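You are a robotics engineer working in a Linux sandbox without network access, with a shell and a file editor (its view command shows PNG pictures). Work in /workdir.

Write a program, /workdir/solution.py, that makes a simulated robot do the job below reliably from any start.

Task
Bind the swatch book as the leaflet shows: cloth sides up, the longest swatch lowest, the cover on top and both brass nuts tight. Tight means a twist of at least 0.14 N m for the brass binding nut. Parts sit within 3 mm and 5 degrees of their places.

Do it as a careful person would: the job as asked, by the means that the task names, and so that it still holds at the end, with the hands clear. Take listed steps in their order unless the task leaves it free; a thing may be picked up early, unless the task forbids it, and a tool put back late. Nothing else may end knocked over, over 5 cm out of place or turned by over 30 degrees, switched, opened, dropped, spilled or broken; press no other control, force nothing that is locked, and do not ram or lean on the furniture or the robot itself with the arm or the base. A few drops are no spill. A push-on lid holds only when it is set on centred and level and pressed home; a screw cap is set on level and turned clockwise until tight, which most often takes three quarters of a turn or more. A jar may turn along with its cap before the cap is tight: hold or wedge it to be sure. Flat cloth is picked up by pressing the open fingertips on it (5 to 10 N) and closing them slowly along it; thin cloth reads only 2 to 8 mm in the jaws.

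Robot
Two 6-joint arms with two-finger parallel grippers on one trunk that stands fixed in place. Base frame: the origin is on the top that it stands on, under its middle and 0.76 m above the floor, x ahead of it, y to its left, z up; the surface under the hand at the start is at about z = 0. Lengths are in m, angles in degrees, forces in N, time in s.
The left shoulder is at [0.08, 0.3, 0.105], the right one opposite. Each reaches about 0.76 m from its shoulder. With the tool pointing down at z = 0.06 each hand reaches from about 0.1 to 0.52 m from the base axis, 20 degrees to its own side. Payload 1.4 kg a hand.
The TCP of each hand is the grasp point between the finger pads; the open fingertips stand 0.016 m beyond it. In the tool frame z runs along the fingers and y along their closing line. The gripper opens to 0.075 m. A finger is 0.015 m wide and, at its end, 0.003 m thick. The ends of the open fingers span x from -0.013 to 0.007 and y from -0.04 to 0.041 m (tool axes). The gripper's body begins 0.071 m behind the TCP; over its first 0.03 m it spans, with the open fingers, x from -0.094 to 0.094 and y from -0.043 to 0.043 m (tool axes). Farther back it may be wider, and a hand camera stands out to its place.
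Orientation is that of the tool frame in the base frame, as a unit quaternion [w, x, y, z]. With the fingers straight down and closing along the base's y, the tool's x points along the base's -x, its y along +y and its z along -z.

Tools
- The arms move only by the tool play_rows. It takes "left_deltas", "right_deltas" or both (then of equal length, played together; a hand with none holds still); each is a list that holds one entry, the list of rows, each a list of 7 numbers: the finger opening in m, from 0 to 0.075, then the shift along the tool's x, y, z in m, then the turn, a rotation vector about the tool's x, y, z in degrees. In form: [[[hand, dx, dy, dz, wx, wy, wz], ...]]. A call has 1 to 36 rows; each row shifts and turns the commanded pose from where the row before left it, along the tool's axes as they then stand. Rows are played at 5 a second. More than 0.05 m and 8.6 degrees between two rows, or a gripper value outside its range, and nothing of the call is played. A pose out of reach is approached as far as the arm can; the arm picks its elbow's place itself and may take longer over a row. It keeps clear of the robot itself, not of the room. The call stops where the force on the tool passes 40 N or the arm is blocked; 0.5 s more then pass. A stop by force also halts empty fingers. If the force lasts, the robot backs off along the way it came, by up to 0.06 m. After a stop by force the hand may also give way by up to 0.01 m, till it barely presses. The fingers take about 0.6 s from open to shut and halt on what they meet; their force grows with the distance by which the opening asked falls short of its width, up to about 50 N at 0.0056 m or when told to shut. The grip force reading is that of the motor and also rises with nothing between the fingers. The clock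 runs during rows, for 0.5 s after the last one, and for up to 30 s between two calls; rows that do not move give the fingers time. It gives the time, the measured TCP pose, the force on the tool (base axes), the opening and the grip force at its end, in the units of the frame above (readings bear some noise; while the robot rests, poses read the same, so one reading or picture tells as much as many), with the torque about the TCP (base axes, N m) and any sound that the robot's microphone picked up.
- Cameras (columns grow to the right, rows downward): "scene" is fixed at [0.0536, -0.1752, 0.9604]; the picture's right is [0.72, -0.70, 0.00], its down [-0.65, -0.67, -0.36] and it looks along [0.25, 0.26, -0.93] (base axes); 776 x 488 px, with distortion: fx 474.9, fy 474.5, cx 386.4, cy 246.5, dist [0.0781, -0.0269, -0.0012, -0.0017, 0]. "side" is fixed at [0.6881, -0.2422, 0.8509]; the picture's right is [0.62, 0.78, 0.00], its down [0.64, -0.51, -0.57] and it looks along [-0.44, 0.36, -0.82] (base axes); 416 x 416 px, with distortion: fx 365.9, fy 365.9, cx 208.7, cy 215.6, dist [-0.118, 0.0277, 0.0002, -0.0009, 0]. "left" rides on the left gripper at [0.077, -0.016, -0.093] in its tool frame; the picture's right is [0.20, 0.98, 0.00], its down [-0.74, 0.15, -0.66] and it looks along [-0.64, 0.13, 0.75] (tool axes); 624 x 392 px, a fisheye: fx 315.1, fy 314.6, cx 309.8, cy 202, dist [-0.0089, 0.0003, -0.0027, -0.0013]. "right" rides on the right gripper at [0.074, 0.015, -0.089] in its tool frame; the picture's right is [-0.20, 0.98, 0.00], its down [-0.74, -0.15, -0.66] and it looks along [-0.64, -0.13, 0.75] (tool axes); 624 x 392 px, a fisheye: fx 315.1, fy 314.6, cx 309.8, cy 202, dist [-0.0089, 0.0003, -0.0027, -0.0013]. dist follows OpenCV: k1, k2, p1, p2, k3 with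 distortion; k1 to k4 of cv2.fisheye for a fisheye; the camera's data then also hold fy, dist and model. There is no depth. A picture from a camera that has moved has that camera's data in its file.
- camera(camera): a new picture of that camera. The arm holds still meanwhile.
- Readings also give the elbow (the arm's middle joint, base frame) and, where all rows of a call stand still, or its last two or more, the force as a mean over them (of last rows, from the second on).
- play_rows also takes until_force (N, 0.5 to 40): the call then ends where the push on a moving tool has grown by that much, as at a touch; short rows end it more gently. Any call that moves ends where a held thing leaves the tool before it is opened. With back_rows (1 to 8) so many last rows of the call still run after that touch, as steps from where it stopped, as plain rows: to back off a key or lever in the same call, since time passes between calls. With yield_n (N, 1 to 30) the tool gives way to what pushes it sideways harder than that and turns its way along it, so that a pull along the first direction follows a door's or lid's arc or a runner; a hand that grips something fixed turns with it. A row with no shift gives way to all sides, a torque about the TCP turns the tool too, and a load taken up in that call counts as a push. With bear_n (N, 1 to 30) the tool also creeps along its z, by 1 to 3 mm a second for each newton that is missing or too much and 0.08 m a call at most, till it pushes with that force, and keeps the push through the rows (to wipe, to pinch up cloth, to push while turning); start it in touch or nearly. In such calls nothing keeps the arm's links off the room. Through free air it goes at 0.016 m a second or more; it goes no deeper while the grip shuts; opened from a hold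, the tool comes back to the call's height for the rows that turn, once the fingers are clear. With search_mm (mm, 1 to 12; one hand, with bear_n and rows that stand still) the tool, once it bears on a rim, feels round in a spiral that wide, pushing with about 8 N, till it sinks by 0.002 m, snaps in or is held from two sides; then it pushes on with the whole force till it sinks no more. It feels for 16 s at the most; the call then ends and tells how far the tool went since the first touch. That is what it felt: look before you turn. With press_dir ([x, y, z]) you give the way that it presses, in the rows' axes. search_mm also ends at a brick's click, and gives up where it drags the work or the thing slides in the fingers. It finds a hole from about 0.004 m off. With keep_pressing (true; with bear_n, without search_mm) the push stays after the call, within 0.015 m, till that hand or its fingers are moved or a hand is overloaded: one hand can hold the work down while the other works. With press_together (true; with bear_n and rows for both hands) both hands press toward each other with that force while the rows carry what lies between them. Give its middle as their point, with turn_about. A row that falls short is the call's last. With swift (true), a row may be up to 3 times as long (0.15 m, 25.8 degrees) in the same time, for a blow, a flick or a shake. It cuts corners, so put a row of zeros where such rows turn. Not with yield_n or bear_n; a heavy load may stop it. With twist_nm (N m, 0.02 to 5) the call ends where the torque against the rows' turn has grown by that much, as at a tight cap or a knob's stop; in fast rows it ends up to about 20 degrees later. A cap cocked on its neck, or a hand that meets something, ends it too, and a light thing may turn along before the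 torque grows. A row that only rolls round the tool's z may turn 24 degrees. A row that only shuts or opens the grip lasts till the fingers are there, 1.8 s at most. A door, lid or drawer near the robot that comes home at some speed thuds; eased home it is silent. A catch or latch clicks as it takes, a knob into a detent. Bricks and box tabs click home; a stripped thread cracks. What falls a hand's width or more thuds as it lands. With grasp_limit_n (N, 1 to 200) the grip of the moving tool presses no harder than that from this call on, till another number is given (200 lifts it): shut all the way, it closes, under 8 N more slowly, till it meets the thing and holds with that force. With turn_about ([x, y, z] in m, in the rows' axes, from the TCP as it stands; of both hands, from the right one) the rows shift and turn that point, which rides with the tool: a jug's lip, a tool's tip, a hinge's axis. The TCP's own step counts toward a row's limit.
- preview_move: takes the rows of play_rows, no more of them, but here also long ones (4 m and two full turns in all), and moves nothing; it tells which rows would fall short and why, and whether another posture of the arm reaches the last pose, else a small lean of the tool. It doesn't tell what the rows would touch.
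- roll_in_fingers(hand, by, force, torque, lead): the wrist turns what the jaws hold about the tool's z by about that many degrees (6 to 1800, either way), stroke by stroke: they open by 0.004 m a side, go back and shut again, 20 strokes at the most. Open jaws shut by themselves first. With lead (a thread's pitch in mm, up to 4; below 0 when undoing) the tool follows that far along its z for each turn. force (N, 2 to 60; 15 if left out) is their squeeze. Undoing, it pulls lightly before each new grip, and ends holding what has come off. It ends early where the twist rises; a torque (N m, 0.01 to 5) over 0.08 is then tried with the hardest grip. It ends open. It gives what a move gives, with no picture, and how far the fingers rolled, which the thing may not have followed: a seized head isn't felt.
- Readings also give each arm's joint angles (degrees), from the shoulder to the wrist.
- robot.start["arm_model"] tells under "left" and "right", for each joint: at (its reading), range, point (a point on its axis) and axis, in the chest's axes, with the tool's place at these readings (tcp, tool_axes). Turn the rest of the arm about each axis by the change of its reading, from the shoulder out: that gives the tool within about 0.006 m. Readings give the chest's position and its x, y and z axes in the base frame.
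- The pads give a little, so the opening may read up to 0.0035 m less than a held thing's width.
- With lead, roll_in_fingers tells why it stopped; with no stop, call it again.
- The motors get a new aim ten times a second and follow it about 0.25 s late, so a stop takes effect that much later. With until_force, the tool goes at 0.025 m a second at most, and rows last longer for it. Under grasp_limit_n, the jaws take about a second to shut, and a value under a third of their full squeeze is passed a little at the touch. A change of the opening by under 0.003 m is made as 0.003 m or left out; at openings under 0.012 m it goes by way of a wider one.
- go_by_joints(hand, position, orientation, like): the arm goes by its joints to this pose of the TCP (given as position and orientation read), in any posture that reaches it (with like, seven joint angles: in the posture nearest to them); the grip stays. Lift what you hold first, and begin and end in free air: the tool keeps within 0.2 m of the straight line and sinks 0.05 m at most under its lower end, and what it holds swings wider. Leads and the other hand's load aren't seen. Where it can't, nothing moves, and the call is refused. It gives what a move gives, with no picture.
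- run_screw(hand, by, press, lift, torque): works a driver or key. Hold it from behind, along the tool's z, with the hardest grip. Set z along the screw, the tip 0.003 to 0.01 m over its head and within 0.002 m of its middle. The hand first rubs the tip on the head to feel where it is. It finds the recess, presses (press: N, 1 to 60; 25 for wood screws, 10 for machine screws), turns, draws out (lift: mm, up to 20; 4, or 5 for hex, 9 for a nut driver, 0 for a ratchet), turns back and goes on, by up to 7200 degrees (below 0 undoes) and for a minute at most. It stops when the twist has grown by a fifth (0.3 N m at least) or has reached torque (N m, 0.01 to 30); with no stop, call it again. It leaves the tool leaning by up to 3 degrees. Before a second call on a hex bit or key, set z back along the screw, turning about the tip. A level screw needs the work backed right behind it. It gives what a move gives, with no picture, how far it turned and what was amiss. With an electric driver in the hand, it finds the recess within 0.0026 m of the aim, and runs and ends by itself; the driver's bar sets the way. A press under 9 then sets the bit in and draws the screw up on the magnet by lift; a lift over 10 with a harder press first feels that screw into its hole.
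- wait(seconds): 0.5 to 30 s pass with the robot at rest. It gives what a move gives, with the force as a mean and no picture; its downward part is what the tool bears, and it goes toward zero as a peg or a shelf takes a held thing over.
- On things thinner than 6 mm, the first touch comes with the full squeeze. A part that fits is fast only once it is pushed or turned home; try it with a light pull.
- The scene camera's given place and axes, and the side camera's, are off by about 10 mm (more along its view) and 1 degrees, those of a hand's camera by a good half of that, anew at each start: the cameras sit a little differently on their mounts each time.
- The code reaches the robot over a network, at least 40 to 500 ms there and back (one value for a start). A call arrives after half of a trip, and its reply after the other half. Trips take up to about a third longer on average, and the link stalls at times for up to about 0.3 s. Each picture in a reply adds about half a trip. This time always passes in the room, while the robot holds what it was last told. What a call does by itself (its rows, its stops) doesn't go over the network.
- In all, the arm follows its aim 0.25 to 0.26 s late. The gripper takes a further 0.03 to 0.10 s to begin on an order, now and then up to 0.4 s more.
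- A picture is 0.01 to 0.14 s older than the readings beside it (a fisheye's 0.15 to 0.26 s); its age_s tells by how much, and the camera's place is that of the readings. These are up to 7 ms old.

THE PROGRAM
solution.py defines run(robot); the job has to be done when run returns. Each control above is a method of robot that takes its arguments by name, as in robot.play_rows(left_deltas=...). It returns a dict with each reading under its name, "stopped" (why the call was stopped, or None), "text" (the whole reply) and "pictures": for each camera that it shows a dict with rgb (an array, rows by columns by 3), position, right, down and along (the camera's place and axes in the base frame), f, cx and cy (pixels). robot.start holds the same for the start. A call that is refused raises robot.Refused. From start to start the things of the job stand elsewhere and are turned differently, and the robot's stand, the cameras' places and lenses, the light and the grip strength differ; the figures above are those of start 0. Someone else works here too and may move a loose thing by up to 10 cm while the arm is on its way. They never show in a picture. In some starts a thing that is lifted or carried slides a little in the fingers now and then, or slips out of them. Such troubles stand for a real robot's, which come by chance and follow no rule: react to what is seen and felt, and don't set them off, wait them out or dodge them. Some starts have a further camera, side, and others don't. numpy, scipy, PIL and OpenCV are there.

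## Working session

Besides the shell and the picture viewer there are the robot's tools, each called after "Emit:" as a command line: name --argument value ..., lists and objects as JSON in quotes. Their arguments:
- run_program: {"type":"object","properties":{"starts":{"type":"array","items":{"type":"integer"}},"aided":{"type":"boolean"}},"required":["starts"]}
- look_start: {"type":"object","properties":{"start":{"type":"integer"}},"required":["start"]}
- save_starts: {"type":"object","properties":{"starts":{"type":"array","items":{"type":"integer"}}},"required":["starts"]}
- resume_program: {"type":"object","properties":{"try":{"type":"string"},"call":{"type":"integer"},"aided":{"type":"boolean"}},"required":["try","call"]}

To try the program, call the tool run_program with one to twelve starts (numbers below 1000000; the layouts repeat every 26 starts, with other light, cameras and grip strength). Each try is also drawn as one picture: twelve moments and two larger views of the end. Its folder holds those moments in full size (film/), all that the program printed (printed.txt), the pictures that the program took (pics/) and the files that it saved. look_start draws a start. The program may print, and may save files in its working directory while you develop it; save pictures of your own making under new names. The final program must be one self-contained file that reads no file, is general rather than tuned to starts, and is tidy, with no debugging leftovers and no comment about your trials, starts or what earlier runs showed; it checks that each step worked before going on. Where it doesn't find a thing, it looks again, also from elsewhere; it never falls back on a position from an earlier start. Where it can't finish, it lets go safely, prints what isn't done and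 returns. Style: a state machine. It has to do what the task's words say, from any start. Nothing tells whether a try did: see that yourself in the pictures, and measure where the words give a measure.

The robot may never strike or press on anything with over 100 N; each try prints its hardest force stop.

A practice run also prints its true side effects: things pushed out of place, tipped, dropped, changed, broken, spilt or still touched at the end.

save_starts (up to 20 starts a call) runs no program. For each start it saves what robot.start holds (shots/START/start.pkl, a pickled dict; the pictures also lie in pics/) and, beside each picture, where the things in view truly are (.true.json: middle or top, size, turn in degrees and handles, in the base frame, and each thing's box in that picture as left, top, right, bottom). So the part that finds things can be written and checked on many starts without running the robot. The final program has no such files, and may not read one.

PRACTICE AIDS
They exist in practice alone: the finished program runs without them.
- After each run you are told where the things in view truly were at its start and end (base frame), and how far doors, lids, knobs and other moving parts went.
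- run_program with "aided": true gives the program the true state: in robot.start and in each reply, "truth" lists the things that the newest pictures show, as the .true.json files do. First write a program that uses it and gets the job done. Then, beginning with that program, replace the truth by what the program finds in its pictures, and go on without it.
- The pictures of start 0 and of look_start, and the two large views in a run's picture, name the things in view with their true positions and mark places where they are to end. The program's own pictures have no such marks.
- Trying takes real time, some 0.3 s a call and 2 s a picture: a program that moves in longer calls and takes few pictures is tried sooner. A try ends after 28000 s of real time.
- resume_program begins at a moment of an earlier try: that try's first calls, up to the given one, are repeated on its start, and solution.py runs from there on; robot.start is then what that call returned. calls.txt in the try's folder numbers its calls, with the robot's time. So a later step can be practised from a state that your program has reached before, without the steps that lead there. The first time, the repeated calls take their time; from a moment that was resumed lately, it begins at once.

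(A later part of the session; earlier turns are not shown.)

```bash
cd /workdir; cat src/b_picture.py src/c_find.py
```

```text
# --------------------------------------------------------------------------------------------
# Pictures, and fitting outlines to their edges
# --------------------------------------------------------------------------------------------

def camera_pose(data):
    axes = np.array([data["right"], data["down"], data["along"]]).T
    return pose(Rotation.from_matrix(axes).as_matrix(), data["position"])


@dataclass
class Fit:
    """An outline laid on a picture."""
    in_camera: np.ndarray
    information: np.ndarray
    matched: dict
    visible: dict
    score: float

    def share(self, *names):
        names = names or self.matched
        return sum(self.matched[name] for name in names) / max(1, sum(self.visible[name] for name in names))

    def count(self, *names):
        return sum(self.matched[name] for name in names or self.matched)


class Picture:
    def __init__(self, data, eye=None):
        self.data = data
        self.eye = camera_pose(data) if eye is None else eye
        colour = cv2.cvtColor(data["rgb"].astype(np.float32) / 255, cv2.COLOR_RGB2Lab)
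        self.lab = cv2.GaussianBlur(colour, (0, 0), 0.6)
        self.lens = np.zeros(colour.shape[:2], np.uint8)
        self.lens[2:-2, 2:-2] = 1
        if data.get("model") == "fisheye":
            rows, columns = np.indices(self.lens.shape)
            self.lens[np.hypot(columns - data["cx"], rows - data["cy"]) > 0.98 * data["f"]] = 0
        self.clear = self.lens.copy()

    def project(self, points):
        """Pixels of points that are given in the camera's frame."""
        x, y, z = np.moveaxis(points, -1, 0)
        k = np.r_[self.data.get("dist", ()), np.zeros(5)]
        if self.data.get("model") == "fisheye":
            radius = np.hypot(x, y) + 1e-12
            angle = np.minimum(np.arctan2(radius, z), 1.5)
            scale = angle * np.polyval([k[3], k[2], k[1], k[0], 1], angle ** 2) / radius
            u, v = x * scale, y * scale
        else:
            x, y = (np.clip(value / np.maximum(z, 1e-6), -1.2, 1.2) for value in (x, y))
            square = x * x + y * y
            scale = np.polyval([k[4], k[1], k[0], 1], square)
            u = x * scale + 2 * k[2] * x * y + k[3] * (square + 2 * x * x)
            v = y * scale + k[2] * (square + 2 * y * y) + 2 * k[3] * x * y
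        return np.stack([self.data["f"] * u + self.data["cx"],
                         self.data.get("fy", self.data["f"]) * v + self.data["cy"]], -1)

    def reach(self, in_camera, length):
        """How many pixels this length spans at a thing's place."""
        return max(3.0, self.data["f"] * length / np.linalg.norm(in_camera[:3, 3]))

    @staticmethod
    def sample(image, pixels, method=cv2.INTER_LINEAR):
        grid = np.asarray(pixels, np.float32)
        values = cv2.remap(image, grid.reshape(len(grid), -1, 2), None, method)
        return values.reshape(grid.shape[:-1] + image.shape[2:])

    def without(self, *bodies, mask=None):
        """The mask of usable pixels, less these convex bodies (points in the camera's frame)."""
        mask = (self.clear if mask is None else mask).copy()
        for body in bodies:
            hull = cv2.convexHull(self.project(body).round().astype(np.int32))
            cv2.fillConvexPoly(mask, hull, 0)
            cv2.polylines(mask, [hull], True, 0, 5)
        return mask

    def directions(self, points, tangents):
        pixels = self.project(points)
        along = self.project(points + 1e-4 * tangents) - pixels
        along /= np.linalg.norm(along, axis=-1, keepdims=True) + 1e-12
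        return pixels, along, np.stack([-along[..., 1], along[..., 0]], -1)

    def nearest_edges(self, points, tangents, reach, mask):
        """For each outline point, the best colour edge within `reach` pixels across the outline."""
        pixels, along, across = self.directions(points, tangents)
        steps = np.arange(-reach - 1, reach + 1.01, 0.5)
        grid = pixels[:, None] + steps[None, :, None] * across[:, None]
        profile = sum(self.sample(self.lab, grid + side * along[:, None], cv2.INTER_CUBIC) for side in (-1, 0, 1)) / 3
        slope = np.linalg.norm(profile[:, 2:] - profile[:, :-2], axis=2)
        steps, before, here, after = steps[2:-2], slope[:, :-2], slope[:, 1:-1], slope[:, 2:]
        usable = self.sample(mask, grid[:, 2:-2], cv2.INTER_NEAREST) > 0
        peaks = usable & (here >= before) & (here >= after) & (here > 1.5)
        score = peaks * np.sqrt(here) * np.exp(-0.5 * (steps / (0.8 * reach)) ** 2)
        best = (np.arange(len(points)), score.argmax(1))
        bend = before[best] - 2 * here[best] + after[best] - 1e-6
        offset = steps[best[1]] + 0.25 * (before[best] - after[best]) / bend
        visible = usable[:, len(steps) // 2]
        return pixels + offset[:, None] * across, across, visible & (score[best] > 0), visible, here[best]

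    def fit(self, outline, guess, doubt, reach=6, mask=None, start=None):
        """Refine a thing's pose in the camera's frame; `doubt` is the guess's covariance."""
        mask = self.clear if mask is None else mask
        prior = np.linalg.inv(doubt)
        found = guess if start is None else start
        for width in [wide for wide in (14, 10, 8, 6, 5, 4, 3, 3) if wide <= reach] + [2, 2, 2]:
            runs = outline(inverse(found)[:3, 3])
            points, tangents = np.hsplit(np.vstack(list(runs.values())), 2)
            edges, across, met, visible, strength = self.nearest_edges(
                carry(found, points), tangents @ found[:3, :3].T, width, mask)
            trust = met * strength ** 2 / (strength ** 2 + 9) / (0.5 * width) ** 2
            for _ in range(3):
                seen = carry(found, points)
                pixels = self.project(seen)
                error = np.sum((pixels - edges) * across, 1)
                pull = np.stack([np.sum((self.project(seen + 1e-6 * axis) - pixels) * across, 1) / 1e-6
                                 for axis in found[:3, :3].T], 1)
                jacobian = np.hstack([np.cross(points, pull), pull])
                weight = trust / (1 + (error / (0.25 * width)) ** 2)
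                information = jacobian.T @ (jacobian * weight[:, None])
                gradient = jacobian.T @ (weight * error) + prior @ untwist(inverse(guess) @ found)
                found = found @ twist(-np.linalg.solve(information + prior, gradient))
        names = np.repeat(list(runs), [len(run) for run in runs.values()])
        close = met & (np.abs(error) < 0.8)
        return Fit(found, information, {name: int(close[names == name].sum()) for name in runs},
                   {name: int(visible[names == name].sum()) for name in runs},
                   np.sum(close * strength / (strength + 8)))

    def best_shift(self, outline, guess, axes, extent, step, mask=None):
        """The guess, moved over a grid along two of its axes to where edges support it best."""
        mask = self.clear if mask is None else mask
        points, tangents = np.hsplit(np.vstack(list(outline(inverse(guess)[:3, 3]).values())), 2)
        steps = np.arange(-extent, extent + step / 2, step)
        offsets = np.stack(np.meshgrid(steps, steps), -1).reshape(-1, 2) @ np.asarray(axes)
        pixels, _, across = self.directions(carry(guess, points + offsets[:, None]), tangents @ guess[:3, :3].T)
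        soft = cv2.GaussianBlur(self.lab, (0, 0), 1.0)
        contrast = np.linalg.norm(self.sample(soft, pixels + 1.5 * across) - self.sample(soft, pixels - 1.5 * across), axis=2)
        support = np.where(self.sample(mask, pixels, cv2.INTER_NEAREST) > 0, contrast / (contrast + 8), 0.2)
        return guess @ shift(*offsets[support.sum(1).argmax()])


# --------------------------------------------------------------------------------------------
# Finding things anywhere on the bench
# --------------------------------------------------------------------------------------------

class LevelView:
    """A picture spread out on a level plane, as maps of edge strength for twelve directions."""
    CELL, DIRECTIONS, MARGIN, UNSEEN = 2 * MM, 12, 90, 0.15

    def __init__(self, picture, height):
        self.height = height
        xs, ys = (np.arange(low, high, self.CELL / 2) for low, high in BENCH)
        grid = np.stack(np.broadcast_arrays(xs[:, None], ys[None, :], height), -1)
        pixels = picture.project(carry(inverse(picture.eye), grid))
        lab = cv2.pyrDown(picture.sample(picture.lab, pixels))
        clear = picture.sample(picture.clear, pixels, cv2.INTER_NEAREST)[::2, ::2]
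        clear = cv2.erode(np.ascontiguousarray(clear), np.ones((5, 5), np.uint8))
        left, top, self.columns, self.rows = cv2.boundingRect(clear)
        self.corner = np.array([xs[2 * top], ys[2 * left]])
        window = np.s_[top:top + self.rows, left:left + self.columns]
        by_x, by_y = (slope[window] for slope in np.gradient(lab, axis=(0, 1)))
        angles = np.arange(self.DIRECTIONS) * np.pi / self.DIRECTIONS
        slopes = [np.linalg.norm(by_y * np.cos(angle) - by_x * np.sin(angle), axis=2) for angle in angles]
        self.maps = []
        for index, across in enumerate(slopes):
            edge = np.maximum(across - slopes[index - self.DIRECTIONS // 2], 0)
            edge = np.where(clear[window] > 0, edge / (edge + 2.5), self.UNSEEN)
            self.maps.append(np.pad(edge.astype(np.float32), self.MARGIN, constant_values=self.UNSEEN))

    def support(self, run, yaw):
        """For each cell, the mean edge strength along a run that is laid there with this yaw."""
        axes = turn(z=yaw)[:2, :2].T
        cells = (run[:, :2] @ axes / self.CELL).round().astype(int) + self.MARGIN
        directions = ((np.arctan2(run[:, 4], run[:, 3]) + yaw) * self.DIRECTIONS / np.pi).round().astype(int)
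        total = np.zeros((self.rows, self.columns), np.float32)
        for (row, column), direction in zip(cells, directions % self.DIRECTIONS):
            total += self.maps[direction][row:row + self.rows, column:column + self.columns]
        return total / len(run)

    def search(self, runs, yaws, count):
        """The poses at which all runs of an outline are best supported, the best first."""
        if not self.rows:
            return []
        best, best_yaw = np.zeros((2, self.rows, self.columns), np.float32)
        for yaw in yaws:
            score = np.prod([self.support(run, yaw) for run in runs], axis=0)
            best_yaw[score > best] = yaw
            best = np.maximum(best, score)
        best **= 1 / len(runs)
        peaks = np.argwhere((best >= cv2.dilate(best, np.ones((9, 9), np.uint8))) & (best > 1.8 * self.UNSEEN))
        peaks = sorted(map(tuple, peaks), key=lambda peak: -best[peak])[:count]
        return [flat(*(self.corner + self.CELL * np.array(peak)), self.height, float(best_yaw[peak])) for peak in peaks]


class Face:
    """The top face of a thing, straightened out of a picture. Its coordinates are millimetres."""

    def __init__(self, picture, in_camera, x_range, y_range):
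        self.x, self.y = np.meshgrid(np.arange(*x_range), np.arange(*y_range))
        pixels = picture.project(carry(in_camera, np.stack([self.x, self.y, 0 * self.x], -1) * MM))
        self.lab = cv2.GaussianBlur(picture.sample(picture.lab, pixels), (0, 0), 0.8)
        self.usable = picture.sample(picture.clear, pixels, cv2.INTER_NEAREST) > 0

    def difference(self, region):
        """How far each sample's colour is from the colour of this region."""
        return np.linalg.norm(self.lab - np.median(self.lab[region], axis=0), axis=2)

    def has_hole(self, x, radius):
        distance = np.hypot(self.x - x / MM, self.y) * MM
        ring = (distance > radius + 2.5 * MM) & (distance < radius + 5.5 * MM)
        difference = self.difference(ring)
        return difference[distance < 0.7 * radius].max() > 2.1 * np.percentile(difference[ring], 75) + 1

    def cloth_end(self, low, high):
        """Where the cloth's colour stops in two lanes beside the middle line; NaN if that is hidden."""
        lanes = (np.abs(self.y[:, 0]) >= low) & (np.abs(self.y[:, 0]) < high)
        usable = self.usable[lanes]
        colours = (self.lab[lanes] * usable[..., None]).sum(0) / (usable.sum(0)[:, None] + 1e-6)
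        for index in np.flatnonzero(self.x[0, 4:-9] > 40):
            if usable[:, index + 8].mean() < 0.3:
                break
            if np.linalg.norm(colours[index + 8] - colours[index]) > 9:
                steps = np.linalg.norm(np.diff(colours[index + 3:index + 13], axis=0), axis=1)
                return (self.x[0, index + 3 + steps.argmax()] + 0.5) * MM
        return np.nan


@dataclass(eq=False)
class Spot:
    """A sight of a loose part. A nut's length is 0, that of a plate with a hidden end NaN."""
    length: float
    frame: np.ndarray
    distance: float

    def mismatch(self, part):
        if np.isnan(self.length):
            return 10 * MM if part.length else np.inf
        error = abs(self.length - part.length)
        return error if error < (5.5 * MM if self.distance < 0.28 else 14 * MM) else np.inf

    def footprint(self):
        if self.length == 0:
            return carry(self.frame, Nut.footprint)
        return carry(self.frame, patch((SPINE, SPINE + np.fmin(self.length, LENGTHS[0])), WIDTH / 2))


def find_jig(picture):
    """The best fit of the jig, with the book's back in it, or None."""
    from_above = jig_outline(np.array([JIG_MIDDLE, 0, 1]))
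    runs = [run[::2] for name in ("inner", "outer") for run in np.split(from_above[name], (32, 72))]
    fits = []
    for height in (-0.012, 0.009, 0.03):
        for frame in LevelView(picture, height).search(runs, np.arange(0, 180, 3) * DEG, 2):
            for yaw in (0, np.pi):
                guess = inverse(picture.eye) @ frame @ flat(JIG_MIDDLE, 0, -BACK_TOP, yaw) @ shift(-JIG_MIDDLE)
                fits.append(picture.fit(lambda eye: jig_outline(eye) | posts_outline(BACK_TOP, (0, 1), eye),
                                        guess, ROUGHLY, picture.reach(guess, 3 * MM)))
    fits = [fit for fit in fits if min(fit.share("inner"), fit.share("outer")) > 0.65 and fit.count() > 150
            and max(fit.count("post 0"), fit.count("post 1")) > 24]
    return max(fits, key=Fit.count, default=None)


def find_plates(picture, height):
    hole_end = partial(plate_outline, LENGTHS[-1], with_end=False)
    runs = [run[::2] for run in hole_end(None).values()]
    for frame in LevelView(picture, height).search(runs, np.arange(0, 360, 3) * DEG, 14):
        guess = inverse(picture.eye) @ frame
        fit = picture.fit(hole_end, guess, ROUGHLY, picture.reach(guess, 3 * MM))
        face = Face(picture, fit.in_camera, (-45, 165), (-26, 27))
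        cloth = (np.abs(face.x) < 33) & (face.y > -12) & (face.y < 23)
        shares = fit.share("near"), fit.share("far"), fit.share("spine")
        if (min(shares) > 0.3 and np.mean(shares) > 0.62
                and np.percentile(face.difference(cloth)[cloth], 80) < 14
                and all(face.has_hole(x, HOLE_RADIUS) for x in HOLES)):
            end = np.fmin(face.cloth_end(19, 24), face.cloth_end(0, 13) + LABEL)
            yield Spot(end - SPINE, picture.eye @ fit.in_camera, np.linalg.norm(fit.in_camera[:3, 3]))


def find_nuts(picture, height):
    rim, bore = arc((0, 0, 0), NUT_RADIUS, 24), arc((0, 0, 0), NUT_BORE, 8)
    for frame in LevelView(picture, height).search([*np.split(rim, 3), bore], [0], 8):
        guess = inverse(picture.eye) @ frame
        fit = picture.fit(nut_outline, guess, ROUGHLY, picture.reach(guess, 2 * MM))
        face = Face(picture, fit.in_camera, (-17, 18), (-17, 18))
        radius = np.hypot(face.x, face.y)
        top, around = (radius > 4.5) & (radius < 9), (radius > 13) & (radius < 16)
        difference = face.difference(top)
        if (fit.share("rim") > 0.8 and face.has_hole(0, NUT_BORE)
                and np.percentile(difference[around], 40) > max(15, 3 * np.percentile(difference[top], 60))):
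            yield Spot(0.0, picture.eye @ fit.in_camera, np.linalg.norm(fit.in_camera[:3, 3]))
```

```bash
cd /workdir; cat src/d_arm.py src/e_parts.py
```

```text
# --------------------------------------------------------------------------------------------
# An arm: kinematics, calibration from what its camera sees, and motion
# --------------------------------------------------------------------------------------------

class Setback(Exception):
    """A step did not work as meant."""


class Arm:
    JOINTS = [0, 1, 3, 4, 5, 6]
    # Calibration: joint offsets, joint sag per lever, camera mount, the jig's x, y and yaw.
    PRIOR = np.r_[np.zeros(6), 0, -0.03, -0.03, -0.15, -0.15, 0, np.zeros(9)]
    PRIOR_SPREAD = np.r_[[0.025] * 6, 1e-6, 0.05, 0.05, 0.15, 0.15, 1e-6, [0.008] * 3, [0.006] * 3, 0.02, 0.02, 0.03]
    FRICTION = 0.2 * DEG
    PLAY = spread(0.12 * DEG, 0.12 * DEG, 0.6 * MM, 0.4 * MM)

    def __init__(self, robot, side):
        self.robot, self.side = robot, side
        start = robot.start
        model = start["arm_model"][side]
        chest = pose(np.array(start["chest axes"]).T, start["chest position"])
        self.home = np.radians(model["at"])[self.JOINTS]
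        self.limits = np.radians(model["range"])[self.JOINTS]
        self.points = carry(chest, np.array(model["point"])[self.JOINTS])
        axes = np.array(model["axis"])[self.JOINTS] @ chest[:3, :3].T
        self.axes = axes / np.linalg.norm(axes, axis=1, keepdims=True)
        self.home_tool = chest @ pose(Rotation.from_matrix(np.array(model["tool_axes"]).T).as_matrix(), model["tcp"])
        self.take(start)
        self.command = self.read_tool
        self.trim = np.zeros(6)
        self.jaws = WIDE_OPEN
        self.stopped = False
        self.nominal_mount = inverse(self.read_tool) @ camera_pose(start["pictures"][side])
        self.calibration = self.PRIOR.copy()
        self.sightings = []
        self.mount_fits = []
        self.first_jig = None

    # Kinematics

    def chain(self, joints):
        """The tool's pose, and each joint's twist in the base frame."""
        frame, twists = np.eye(4), np.empty((6, 6))
        for index, (point, axis, angle) in enumerate(zip(self.points, self.axes, joints - self.home)):
            (x, y, z), (a, b, c) = frame[:3, :3] @ point + frame[:3, 3], frame[:3, :3] @ axis
            twists[:, index] = a, b, c, y * c - z * b, z * a - x * c, x * b - y * a
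            rotation = cv2.Rodrigues(axis * angle)[0]
            frame = frame @ pose(rotation, point - rotation @ point)
        return frame @ self.home_tool, twists

    def levers(self, joints):
        tool, twists = self.chain(joints)
        x, y, _ = carry(tool, (-0.04, 0, -0.12))
        return twists[5] + twists[0] * y - twists[1] * x

    def true_chain(self, joints):
        return self.chain(joints + self.calibration[:6] + self.calibration[6:12] * self.levers(joints))

    def solve(self, goal, joints, chain=None):
        """Joints near the given ones that put the tool at the goal, and how far they miss it."""
        joints, scale = joints.copy(), np.repeat([0.2, 1.0], 3)
        for _ in range(25):
            tool, twists = (chain or self.true_chain)(joints)
            error = untwist(inverse(tool) @ goal) * scale
            if np.linalg.norm(error) < 2e-5:
                break
            jacobian = (adjoint(inverse(tool)) @ twists) * scale[:, None]
            step = np.linalg.solve(jacobian.T @ jacobian + 2e-5 * np.eye(6), jacobian.T @ error)
            joints += step * min(1.0, 0.4 / (np.abs(step).max() + 1e-9))
        return joints, np.linalg.norm(error)

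    def posture(self, goal):
        """The elbow-up joints for a tool pose, and the angle by which they keep off their limits."""
        bearing = np.arctan2(*(carry(goal, (-0.044, 0, -0.185)) - self.points[0])[1::-1])
        seed = np.radians([0, 25, 80, 70, 90, 0])
        seed[0] = bearing * np.sign(self.axes[0, 2])
        seed[5] = wrapped(yaw_of(goal) - bearing - np.pi) * np.sign(self.axes[5, 2])
        joints, miss = self.solve(goal, seed)
        room = np.minimum(joints - self.limits[:, 0], self.limits[:, 1] - joints) - (0, 0, 12 * DEG, 0, 0, 0)
        return joints, room.min() if miss < 0.5 * MM else -np.inf

    def reaches(self, *goals):
        return all(self.posture(goal)[1] > 2 * DEG for goal in goals)

    # Calibration

    @property
    def mount(self):
        return self.nominal_mount @ twist(self.calibration[12:18])

    @property
    def jig(self):
        x, y, yaw = self.calibration[18:]
        return self.first_jig @ flat(x, y, 0, yaw)

    @property
    def jig_sights(self):
        return sum(sighting[-1] is None for sighting in self.sightings)

    @property
    def tool(self):
        return self.true_chain(self.joints)[0]

    def learn_mount(self, picture):
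        """Find the camera's place on the hand from the fingers in its picture."""
        outline, guess = partial(finger_outline, self.opening), inverse(self.nominal_mount)
        lever = adjoint(self.nominal_mount)
        doubt = lever @ np.diag(self.PRIOR_SPREAD[12:18] ** 2) @ lever.T
        starts = [picture.best_shift(outline, shift(z=depth) @ guess, guess[:2, :3], 11 * MM, MM, picture.lens)
                  for depth in np.arange(-15, 16, 6) * MM]
        fit = max((picture.fit(outline, guess, doubt, 6, picture.lens, start) for start in starts), key=Fit.count)
        if min(fit.share("one"), fit.share("other")) < 0.6:
            return False
        self.mount_fits.append((untwist(guess @ inverse(fit.in_camera)), lever.T @ fit.information @ lever))
        self.calibrate()
        return True

    def learn(self, picture, fit, height=None):
        """Calibrate with a sight of the jig, or of a thing that lies level at a known height."""
        noise = np.linalg.inv(fit.information + np.linalg.inv(spread(0.5, 0.5, 0.1, 0.1))) + self.PLAY
        if height is not None:
            noise += spread(0.15 * DEG, 1.0, 1.0, 0.3 * MM)
        self.sightings.append((picture.joints, self.levers(picture.joints), fit.in_camera, np.linalg.inv(noise), height))
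        self.calibrate()
        picture.eye = self.true_chain(picture.joints)[0] @ self.mount

    def calibrate(self):
        for _ in range(3):
            normal = np.diag(self.PRIOR_SPREAD ** -2)
            gradient = normal @ (self.calibration - self.PRIOR)
            for value, information in self.mount_fits:
                normal[12:18, 12:18] += information
                gradient[12:18] += information @ (self.calibration[12:18] - value)
            for joints, levers, in_camera, information, height in self.sightings:
                tool, twists = self.chain(joints + self.calibration[:6] + self.calibration[6:12] * levers)
                seen = tool @ self.mount @ in_camera
                error = untwist(inverse(self.jig if height is None else levelled(seen, height)) @ seen)
                moves = adjoint(inverse(seen)) @ twists
                jig_moves = -np.eye(6)[:, [3, 4, 2]] * (height is None)
                jacobian = np.hstack([moves, moves * levers, adjoint(inverse(in_camera)), jig_moves])
                weight = information / max(1.0, np.sqrt(error @ information @ error / 12))
                normal += jacobian.T @ weight @ jacobian
                gradient += jacobian.T @ weight @ error
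            self.calibration = self.calibration - np.linalg.solve(normal, gradient)

    # Readings

    def take(self, reply):
        side = self.side
        w, x, y, z = reply[f"{side}_orientation"]
        self.read_tool = pose(Rotation.from_quat([x, y, z, w]).as_matrix(), reply[f"{side}_position"])
        rough = np.radians(reply[f"{side}_joint angles"])[self.JOINTS]
        self.joints = self.solve(self.read_tool, rough, self.chain)[0]
        self.opening = reply[f"{side}_opening"]
        self.force = np.array(reply.get(f"{side}_mean force", reply[f"{side}_wrist_force"]))
        self.reply = reply

    def picture_from(self, data):
        picture = Picture(data, self.tool @ self.mount)
        picture.joints = self.joints
        camera = inverse(self.mount)
        bodies = [box_edges((-0.09, 0.012), (-0.07, 0.07), (-0.1, -0.066))]
        corner = FINGER_EDGES + (0, self.opening / 2, 0)
        base = np.array([[6 * MM, self.opening / 2, -0.056], corner[5] + (0, 2 * MM, -9 * MM), corner[5] + (-0.05, 0, -0.02)])
        for part in (corner[[0, 1, 2, 3, 4]], np.vstack([corner[[1, 2, 4, 5]], base])):
            bodies += [part, part * (1, -1, 1)]
        picture.clear = picture.without(*(carry(camera, body) for body in bodies))
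        return picture

    def look(self):
        return self.picture_from(self.robot.camera(camera=self.side)["pictures"][self.side])

    # Motion

    def play(self, poses, hold=0, **options):
        """Lead the command through these poses (as read); tell whether it got to the last."""
        rows, last = [], self.command
        most = 20 * DEG if options.get("swift") else 8.4 * DEG
        for goal in list(poses) + [poses[-1] if poses else last] * hold:
            step = untwist(inverse(last) @ goal)
            count = max(1, int(np.ceil(max(np.linalg.norm(step[:3]) / most, np.linalg.norm(step[3:]) / 0.045))))
            for frame in [blend(last, goal, (index + 1) / count) for index in range(count)]:
                step = untwist(inverse(last) @ frame)
                rows.append(([self.jaws, *step[3:], *np.degrees(step[:3])], frame))
                last = frame
        return all(self.play_rows([row for row, _ in batch], batch[-1][1], **options)
                   for batch in (rows[first:first + 36] for first in range(0, len(rows), 36)))

    def play_rows(self, rows, end, **options):
        deltas = [[[float(value) for value in row] for row in rows]]
        self.take(self.robot.play_rows(**{f"{self.side}_deltas": deltas}, **options))
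        lag = untwist(inverse(end) @ self.read_tool)
        self.stopped = bool(self.reply["stopped"] or "out of reach" in self.reply["text"]
                            or np.linalg.norm(lag[3:]) > 0.025 or np.linalg.norm(lag[:3]) > 6 * DEG)
        self.command = end
        if self.stopped:
            self.resync()
        return not self.stopped

    def resync(self):
        """Infer the command from where the arm rests."""
        self.command = self.chain(self.joints + self.trim)[0]

    def follow(self, path, hold=1, **options):
        """Move along a path of joints, leading each by what its friction would make it trail."""
        poses = []
        for last, joints in zip([self.joints] + path, path):
            lead = self.trim + self.FRICTION * np.clip((joints - last) / (0.1 * DEG), -1, 1)
            poses.append(self.chain(np.clip(joints + lead, *(self.limits + (DEG, -DEG)).T))[0])
        return self.play(poses, hold, **options)

    def retrim(self, joints):
        self.trim = np.clip(self.trim + 0.4 * (joints - self.joints), -1.5 * DEG, 1.5 * DEG)

    def straight(self, *goals, step=0.02, angle=8.01 * DEG):
        """The path of joints for straight lines through true tool poses."""
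        path, last = [self.joints], self.tool
        for goal in goals:
            way = untwist(inverse(last) @ goal)
            count = max(1, int(np.ceil(max(np.linalg.norm(way[:3]) / angle, np.linalg.norm(way[3:]) / step))))
            for index in range(count):
                path.append(self.solve(blend(last, goal, (index + 1) / count), path[-1])[0])
            last = goal
        return path[1:]

    def glide(self, *goals, step=0.02, hold=1):
        if not self.follow(self.straight(*goals, step=step), hold):
            raise Setback(f"the {self.side} arm was stopped: {self.reply['stopped']}")

    def curve(self, first, final):
        """The path of joints round the arm's base, with the tool's height changing evenly."""
        start, goal = self.true_chain(first)[0], self.true_chain(final)[0]
        count = int(max(np.abs(final - first).max() / (6.5 * DEG), np.linalg.norm((goal - start)[:3, 3]) / 0.028)) + 2
        path = []
        for share in (np.arange(count) + 1) / count:
            share -= 0.3 * np.sin(2 * np.pi * share) / (2 * np.pi)
            joints = first + share * (final - first)
            frame = self.true_chain(joints)[0]
            frame[0, 3] = min(frame[0, 3], max(start[0, 3], goal[0, 3], LEAFLET_FOOT - 0.07))
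            frame[2, 3] = max(frame[2, 3], start[2, 3] + share * (goal[2, 3] - start[2, 3]))
            path.append(self.solve(frame, joints)[0])
        return path

    def swing(self, final):
        """Move through free air to these joints, rising first if the hand is low."""
        path = self.straight(self.raised()) if self.tool[2, 3] < TRAVEL - 0.015 else []
        if not self.follow(path + self.curve((path or [self.joints])[-1], final), 2):
            raise Setback(f"the {self.side} arm was stopped on its way: {self.reply['stopped']}")
        self.retrim(final)

    def swing_to(self, goal):
        self.swing(self.posture(goal)[0])

    def raised(self):
        return shift(z=max(0.0, TRAVEL - self.tool[2, 3])) @ self.tool

    def miss(self, goal):
        return np.linalg.norm(untwist(inverse(self.tool) @ goal) * (0.03, 0.03, 0.03, 1, 1, 0.5))

    def settle(self, goal, tolerance=0.6 * MM, tries=4):
        """Nudge the tool, in free air, until it rests on the goal."""
        for _ in range(tries):
            if self.miss(goal) < tolerance:
                break
            self.glide(goal)
            self.retrim(self.solve(goal, self.joints)[0])

    def set_jaws(self, opening, **options):
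        self.jaws = opening
        return self.play([], 1, **options)

    def let_go(self, opening):
        strained = self.stopped
        self.set_jaws(opening)
        if strained:
            self.resync()
# --------------------------------------------------------------------------------------------
# The parts, and how the hand takes them. A grip is the tool's pose in the part's frame.
# --------------------------------------------------------------------------------------------

def stack_top(layers):
    return BACK_TOP + layers * THICKNESS


def pinch(x, depth, yaw, pitch):
    """The grip that has the fingertips this deep below the part's top face."""
    return flat(x, 0, -depth, yaw) @ DOWNWARD @ turn(y=pitch) @ shift(z=-FINGERTIP)


def fingertip_height(tool):
    return carry(tool, FINGER_EDGES[:2])[:, 2].min()


def clearance(points, obstacles):
    return obstacles.query(points[:, :2])[0].min()


class Plate:
    """A swatch or the cover; `layer` counts up from the book's back."""
    width, height, gap, squeeze = WIDTH, THICKNESS, WIDE_OPEN, 25
    levels = (THICKNESS, REST_TOP + THICKNESS)
    posts, bores = (0, 1), HOLES
    find = staticmethod(find_plates)

    def __init__(self, layer):
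        self.length = LENGTHS[layer]
        self.name = "the cover" if self.length == LENGTHS[-1] else f"the swatch of {self.length / MM:.0f} mm"
        self.middle = SPINE + self.length / 2
        self.seat = shift(z=stack_top(layer + 1))
        self.outline = partial(plate_outline, self.length)
        self.body = box_edges((SPINE, SPINE + self.length), (-WIDTH / 2, WIDTH / 2), (-THICKNESS, 0))
        self.footprint = patch((SPINE, SPINE + self.length), WIDTH / 2 + 12 * MM)

    def grips(self, frame, obstacles):
        """Across the middle, from either end, the upright ones first."""
        depth = min(THICKNESS + 3 * MM, (frame @ shift(self.middle))[2, 3] + 0.5 * MM)
        return [(frame, pinch(self.middle, depth, yaw, pitch * DEG))
                for pitch in (0, -8, 8, -15, 15, -21, 21) for yaw in (0, np.pi)]

    def shows(self, fit):
        return fit.share("near", "far") > 0.7 and fit.share() > 0.7 and fit.count() > 50


class Nut:
    """A binding nut, for the post with this index."""
    length, width, height, gap, squeeze = 0.0, 2 * NUT_RADIUS, NUT_HEIGHT, 40 * MM, 30
    light_squeeze, firm_squeeze = 15, 30
    levels, middle, depth, bores = (NUT_HEIGHT,), 0.0, 10.5 * MM, (0.0,)
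    find, outline = staticmethod(find_nuts), staticmethod(nut_outline)
    body = np.vstack([arc((0, 0, z), NUT_RADIUS, 16)[:, :3] for z in (-NUT_HEIGHT, 0)])
    footprint = patch((-NUT_RADIUS, NUT_RADIUS), NUT_RADIUS)

    def __init__(self, post):
        self.name = ("the first nut", "the second nut")[post]
        self.posts = (post,)
        self.seat = shift(HOLES[post], 0, stack_top(len(LENGTHS)) + NUT_HEIGHT)

    def grips(self, frame, obstacles):
        """From all sides, first those that keep the fingers off other things and the hand off the leaflet."""
        fingers = np.array([(x, y, 0) for x in (-8 * MM, 4 * MM, 16 * MM) for y in (-25 * MM, 25 * MM)])

        def cost(option):
            turned, grip = option
            past_leaflet = (carry(turned @ grip, HAND) @ (1, 0, -LEAFLET_LEAN)).max() - LEAFLET_FOOT
            room = min(clearance(carry(turned, fingers), obstacles), 15 * MM)
            return 2 * max(0.0, past_leaflet) - 3 * room + 0.04 * abs(grip[2, 0]) + 2 * MM * abs(turned[0, 0])

        frames = [flat(*frame[:3, 3], yaw) for yaw in np.arange(0, 360, 15) * DEG]
        grips = [pinch(0, self.depth, 0, pitch * DEG) for pitch in (0, -10, 10, -20, 20)]
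        return sorted(product(frames, grips), key=cost)

    def turning_grip(self, arm, frame):
        """The grip that allows this arm the longest stroke on the post, and the yaws of that stroke."""
        grips = [pinch(0, self.depth, 0, pitch * DEG) for pitch in (0, -8, 8)]
        grip, yaws = max(((grip, sweep(arm, frame, inverse(grip))) for grip in grips), key=lambda option: min(len(option[1]), 18))
        if len(yaws) < 4:
            raise Setback("the arm cannot turn it")
        return grip, yaws

    def shows(self, fit):
        return fit.share("rim") > 0.7 and fit.share("bore") > 0.4 and fit.count() > 25


def view_of(part, frame, grip):
    """The tool's pose, drawn back from a grip, at which its camera sees the whole part."""
    back = np.sign(grip[0, 0]) * max(0.0, part.length / 2 - 0.04)
    return frame @ shift(back) @ grip @ shift(z=-0.07)


def sweep(arm, axis, held):
    """The yaws, clockwise, through which this arm can turn a nut on an axis without letting go."""
    middle = np.arctan2(*(axis[:2, 3] - arm.points[0, :2])[::-1])
    yaws = middle + np.arange(104, -105, -8) * DEG
    good = np.r_[0, [arm.reaches(flat(*axis[:3, 3], yaw) @ inverse(held)) for yaw in yaws], 0]
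    first, last = max(np.flatnonzero(np.diff(good)).reshape(-1, 2), key=np.ptp, default=(0, 0))
    return yaws[first:last]


@dataclass
class Plan:
    """How to take a part; `stopover` is where to set it down for another grip, if that is needed."""
    arm: Arm
    frame: np.ndarray
    grip: np.ndarray
    stopover: np.ndarray = None
```

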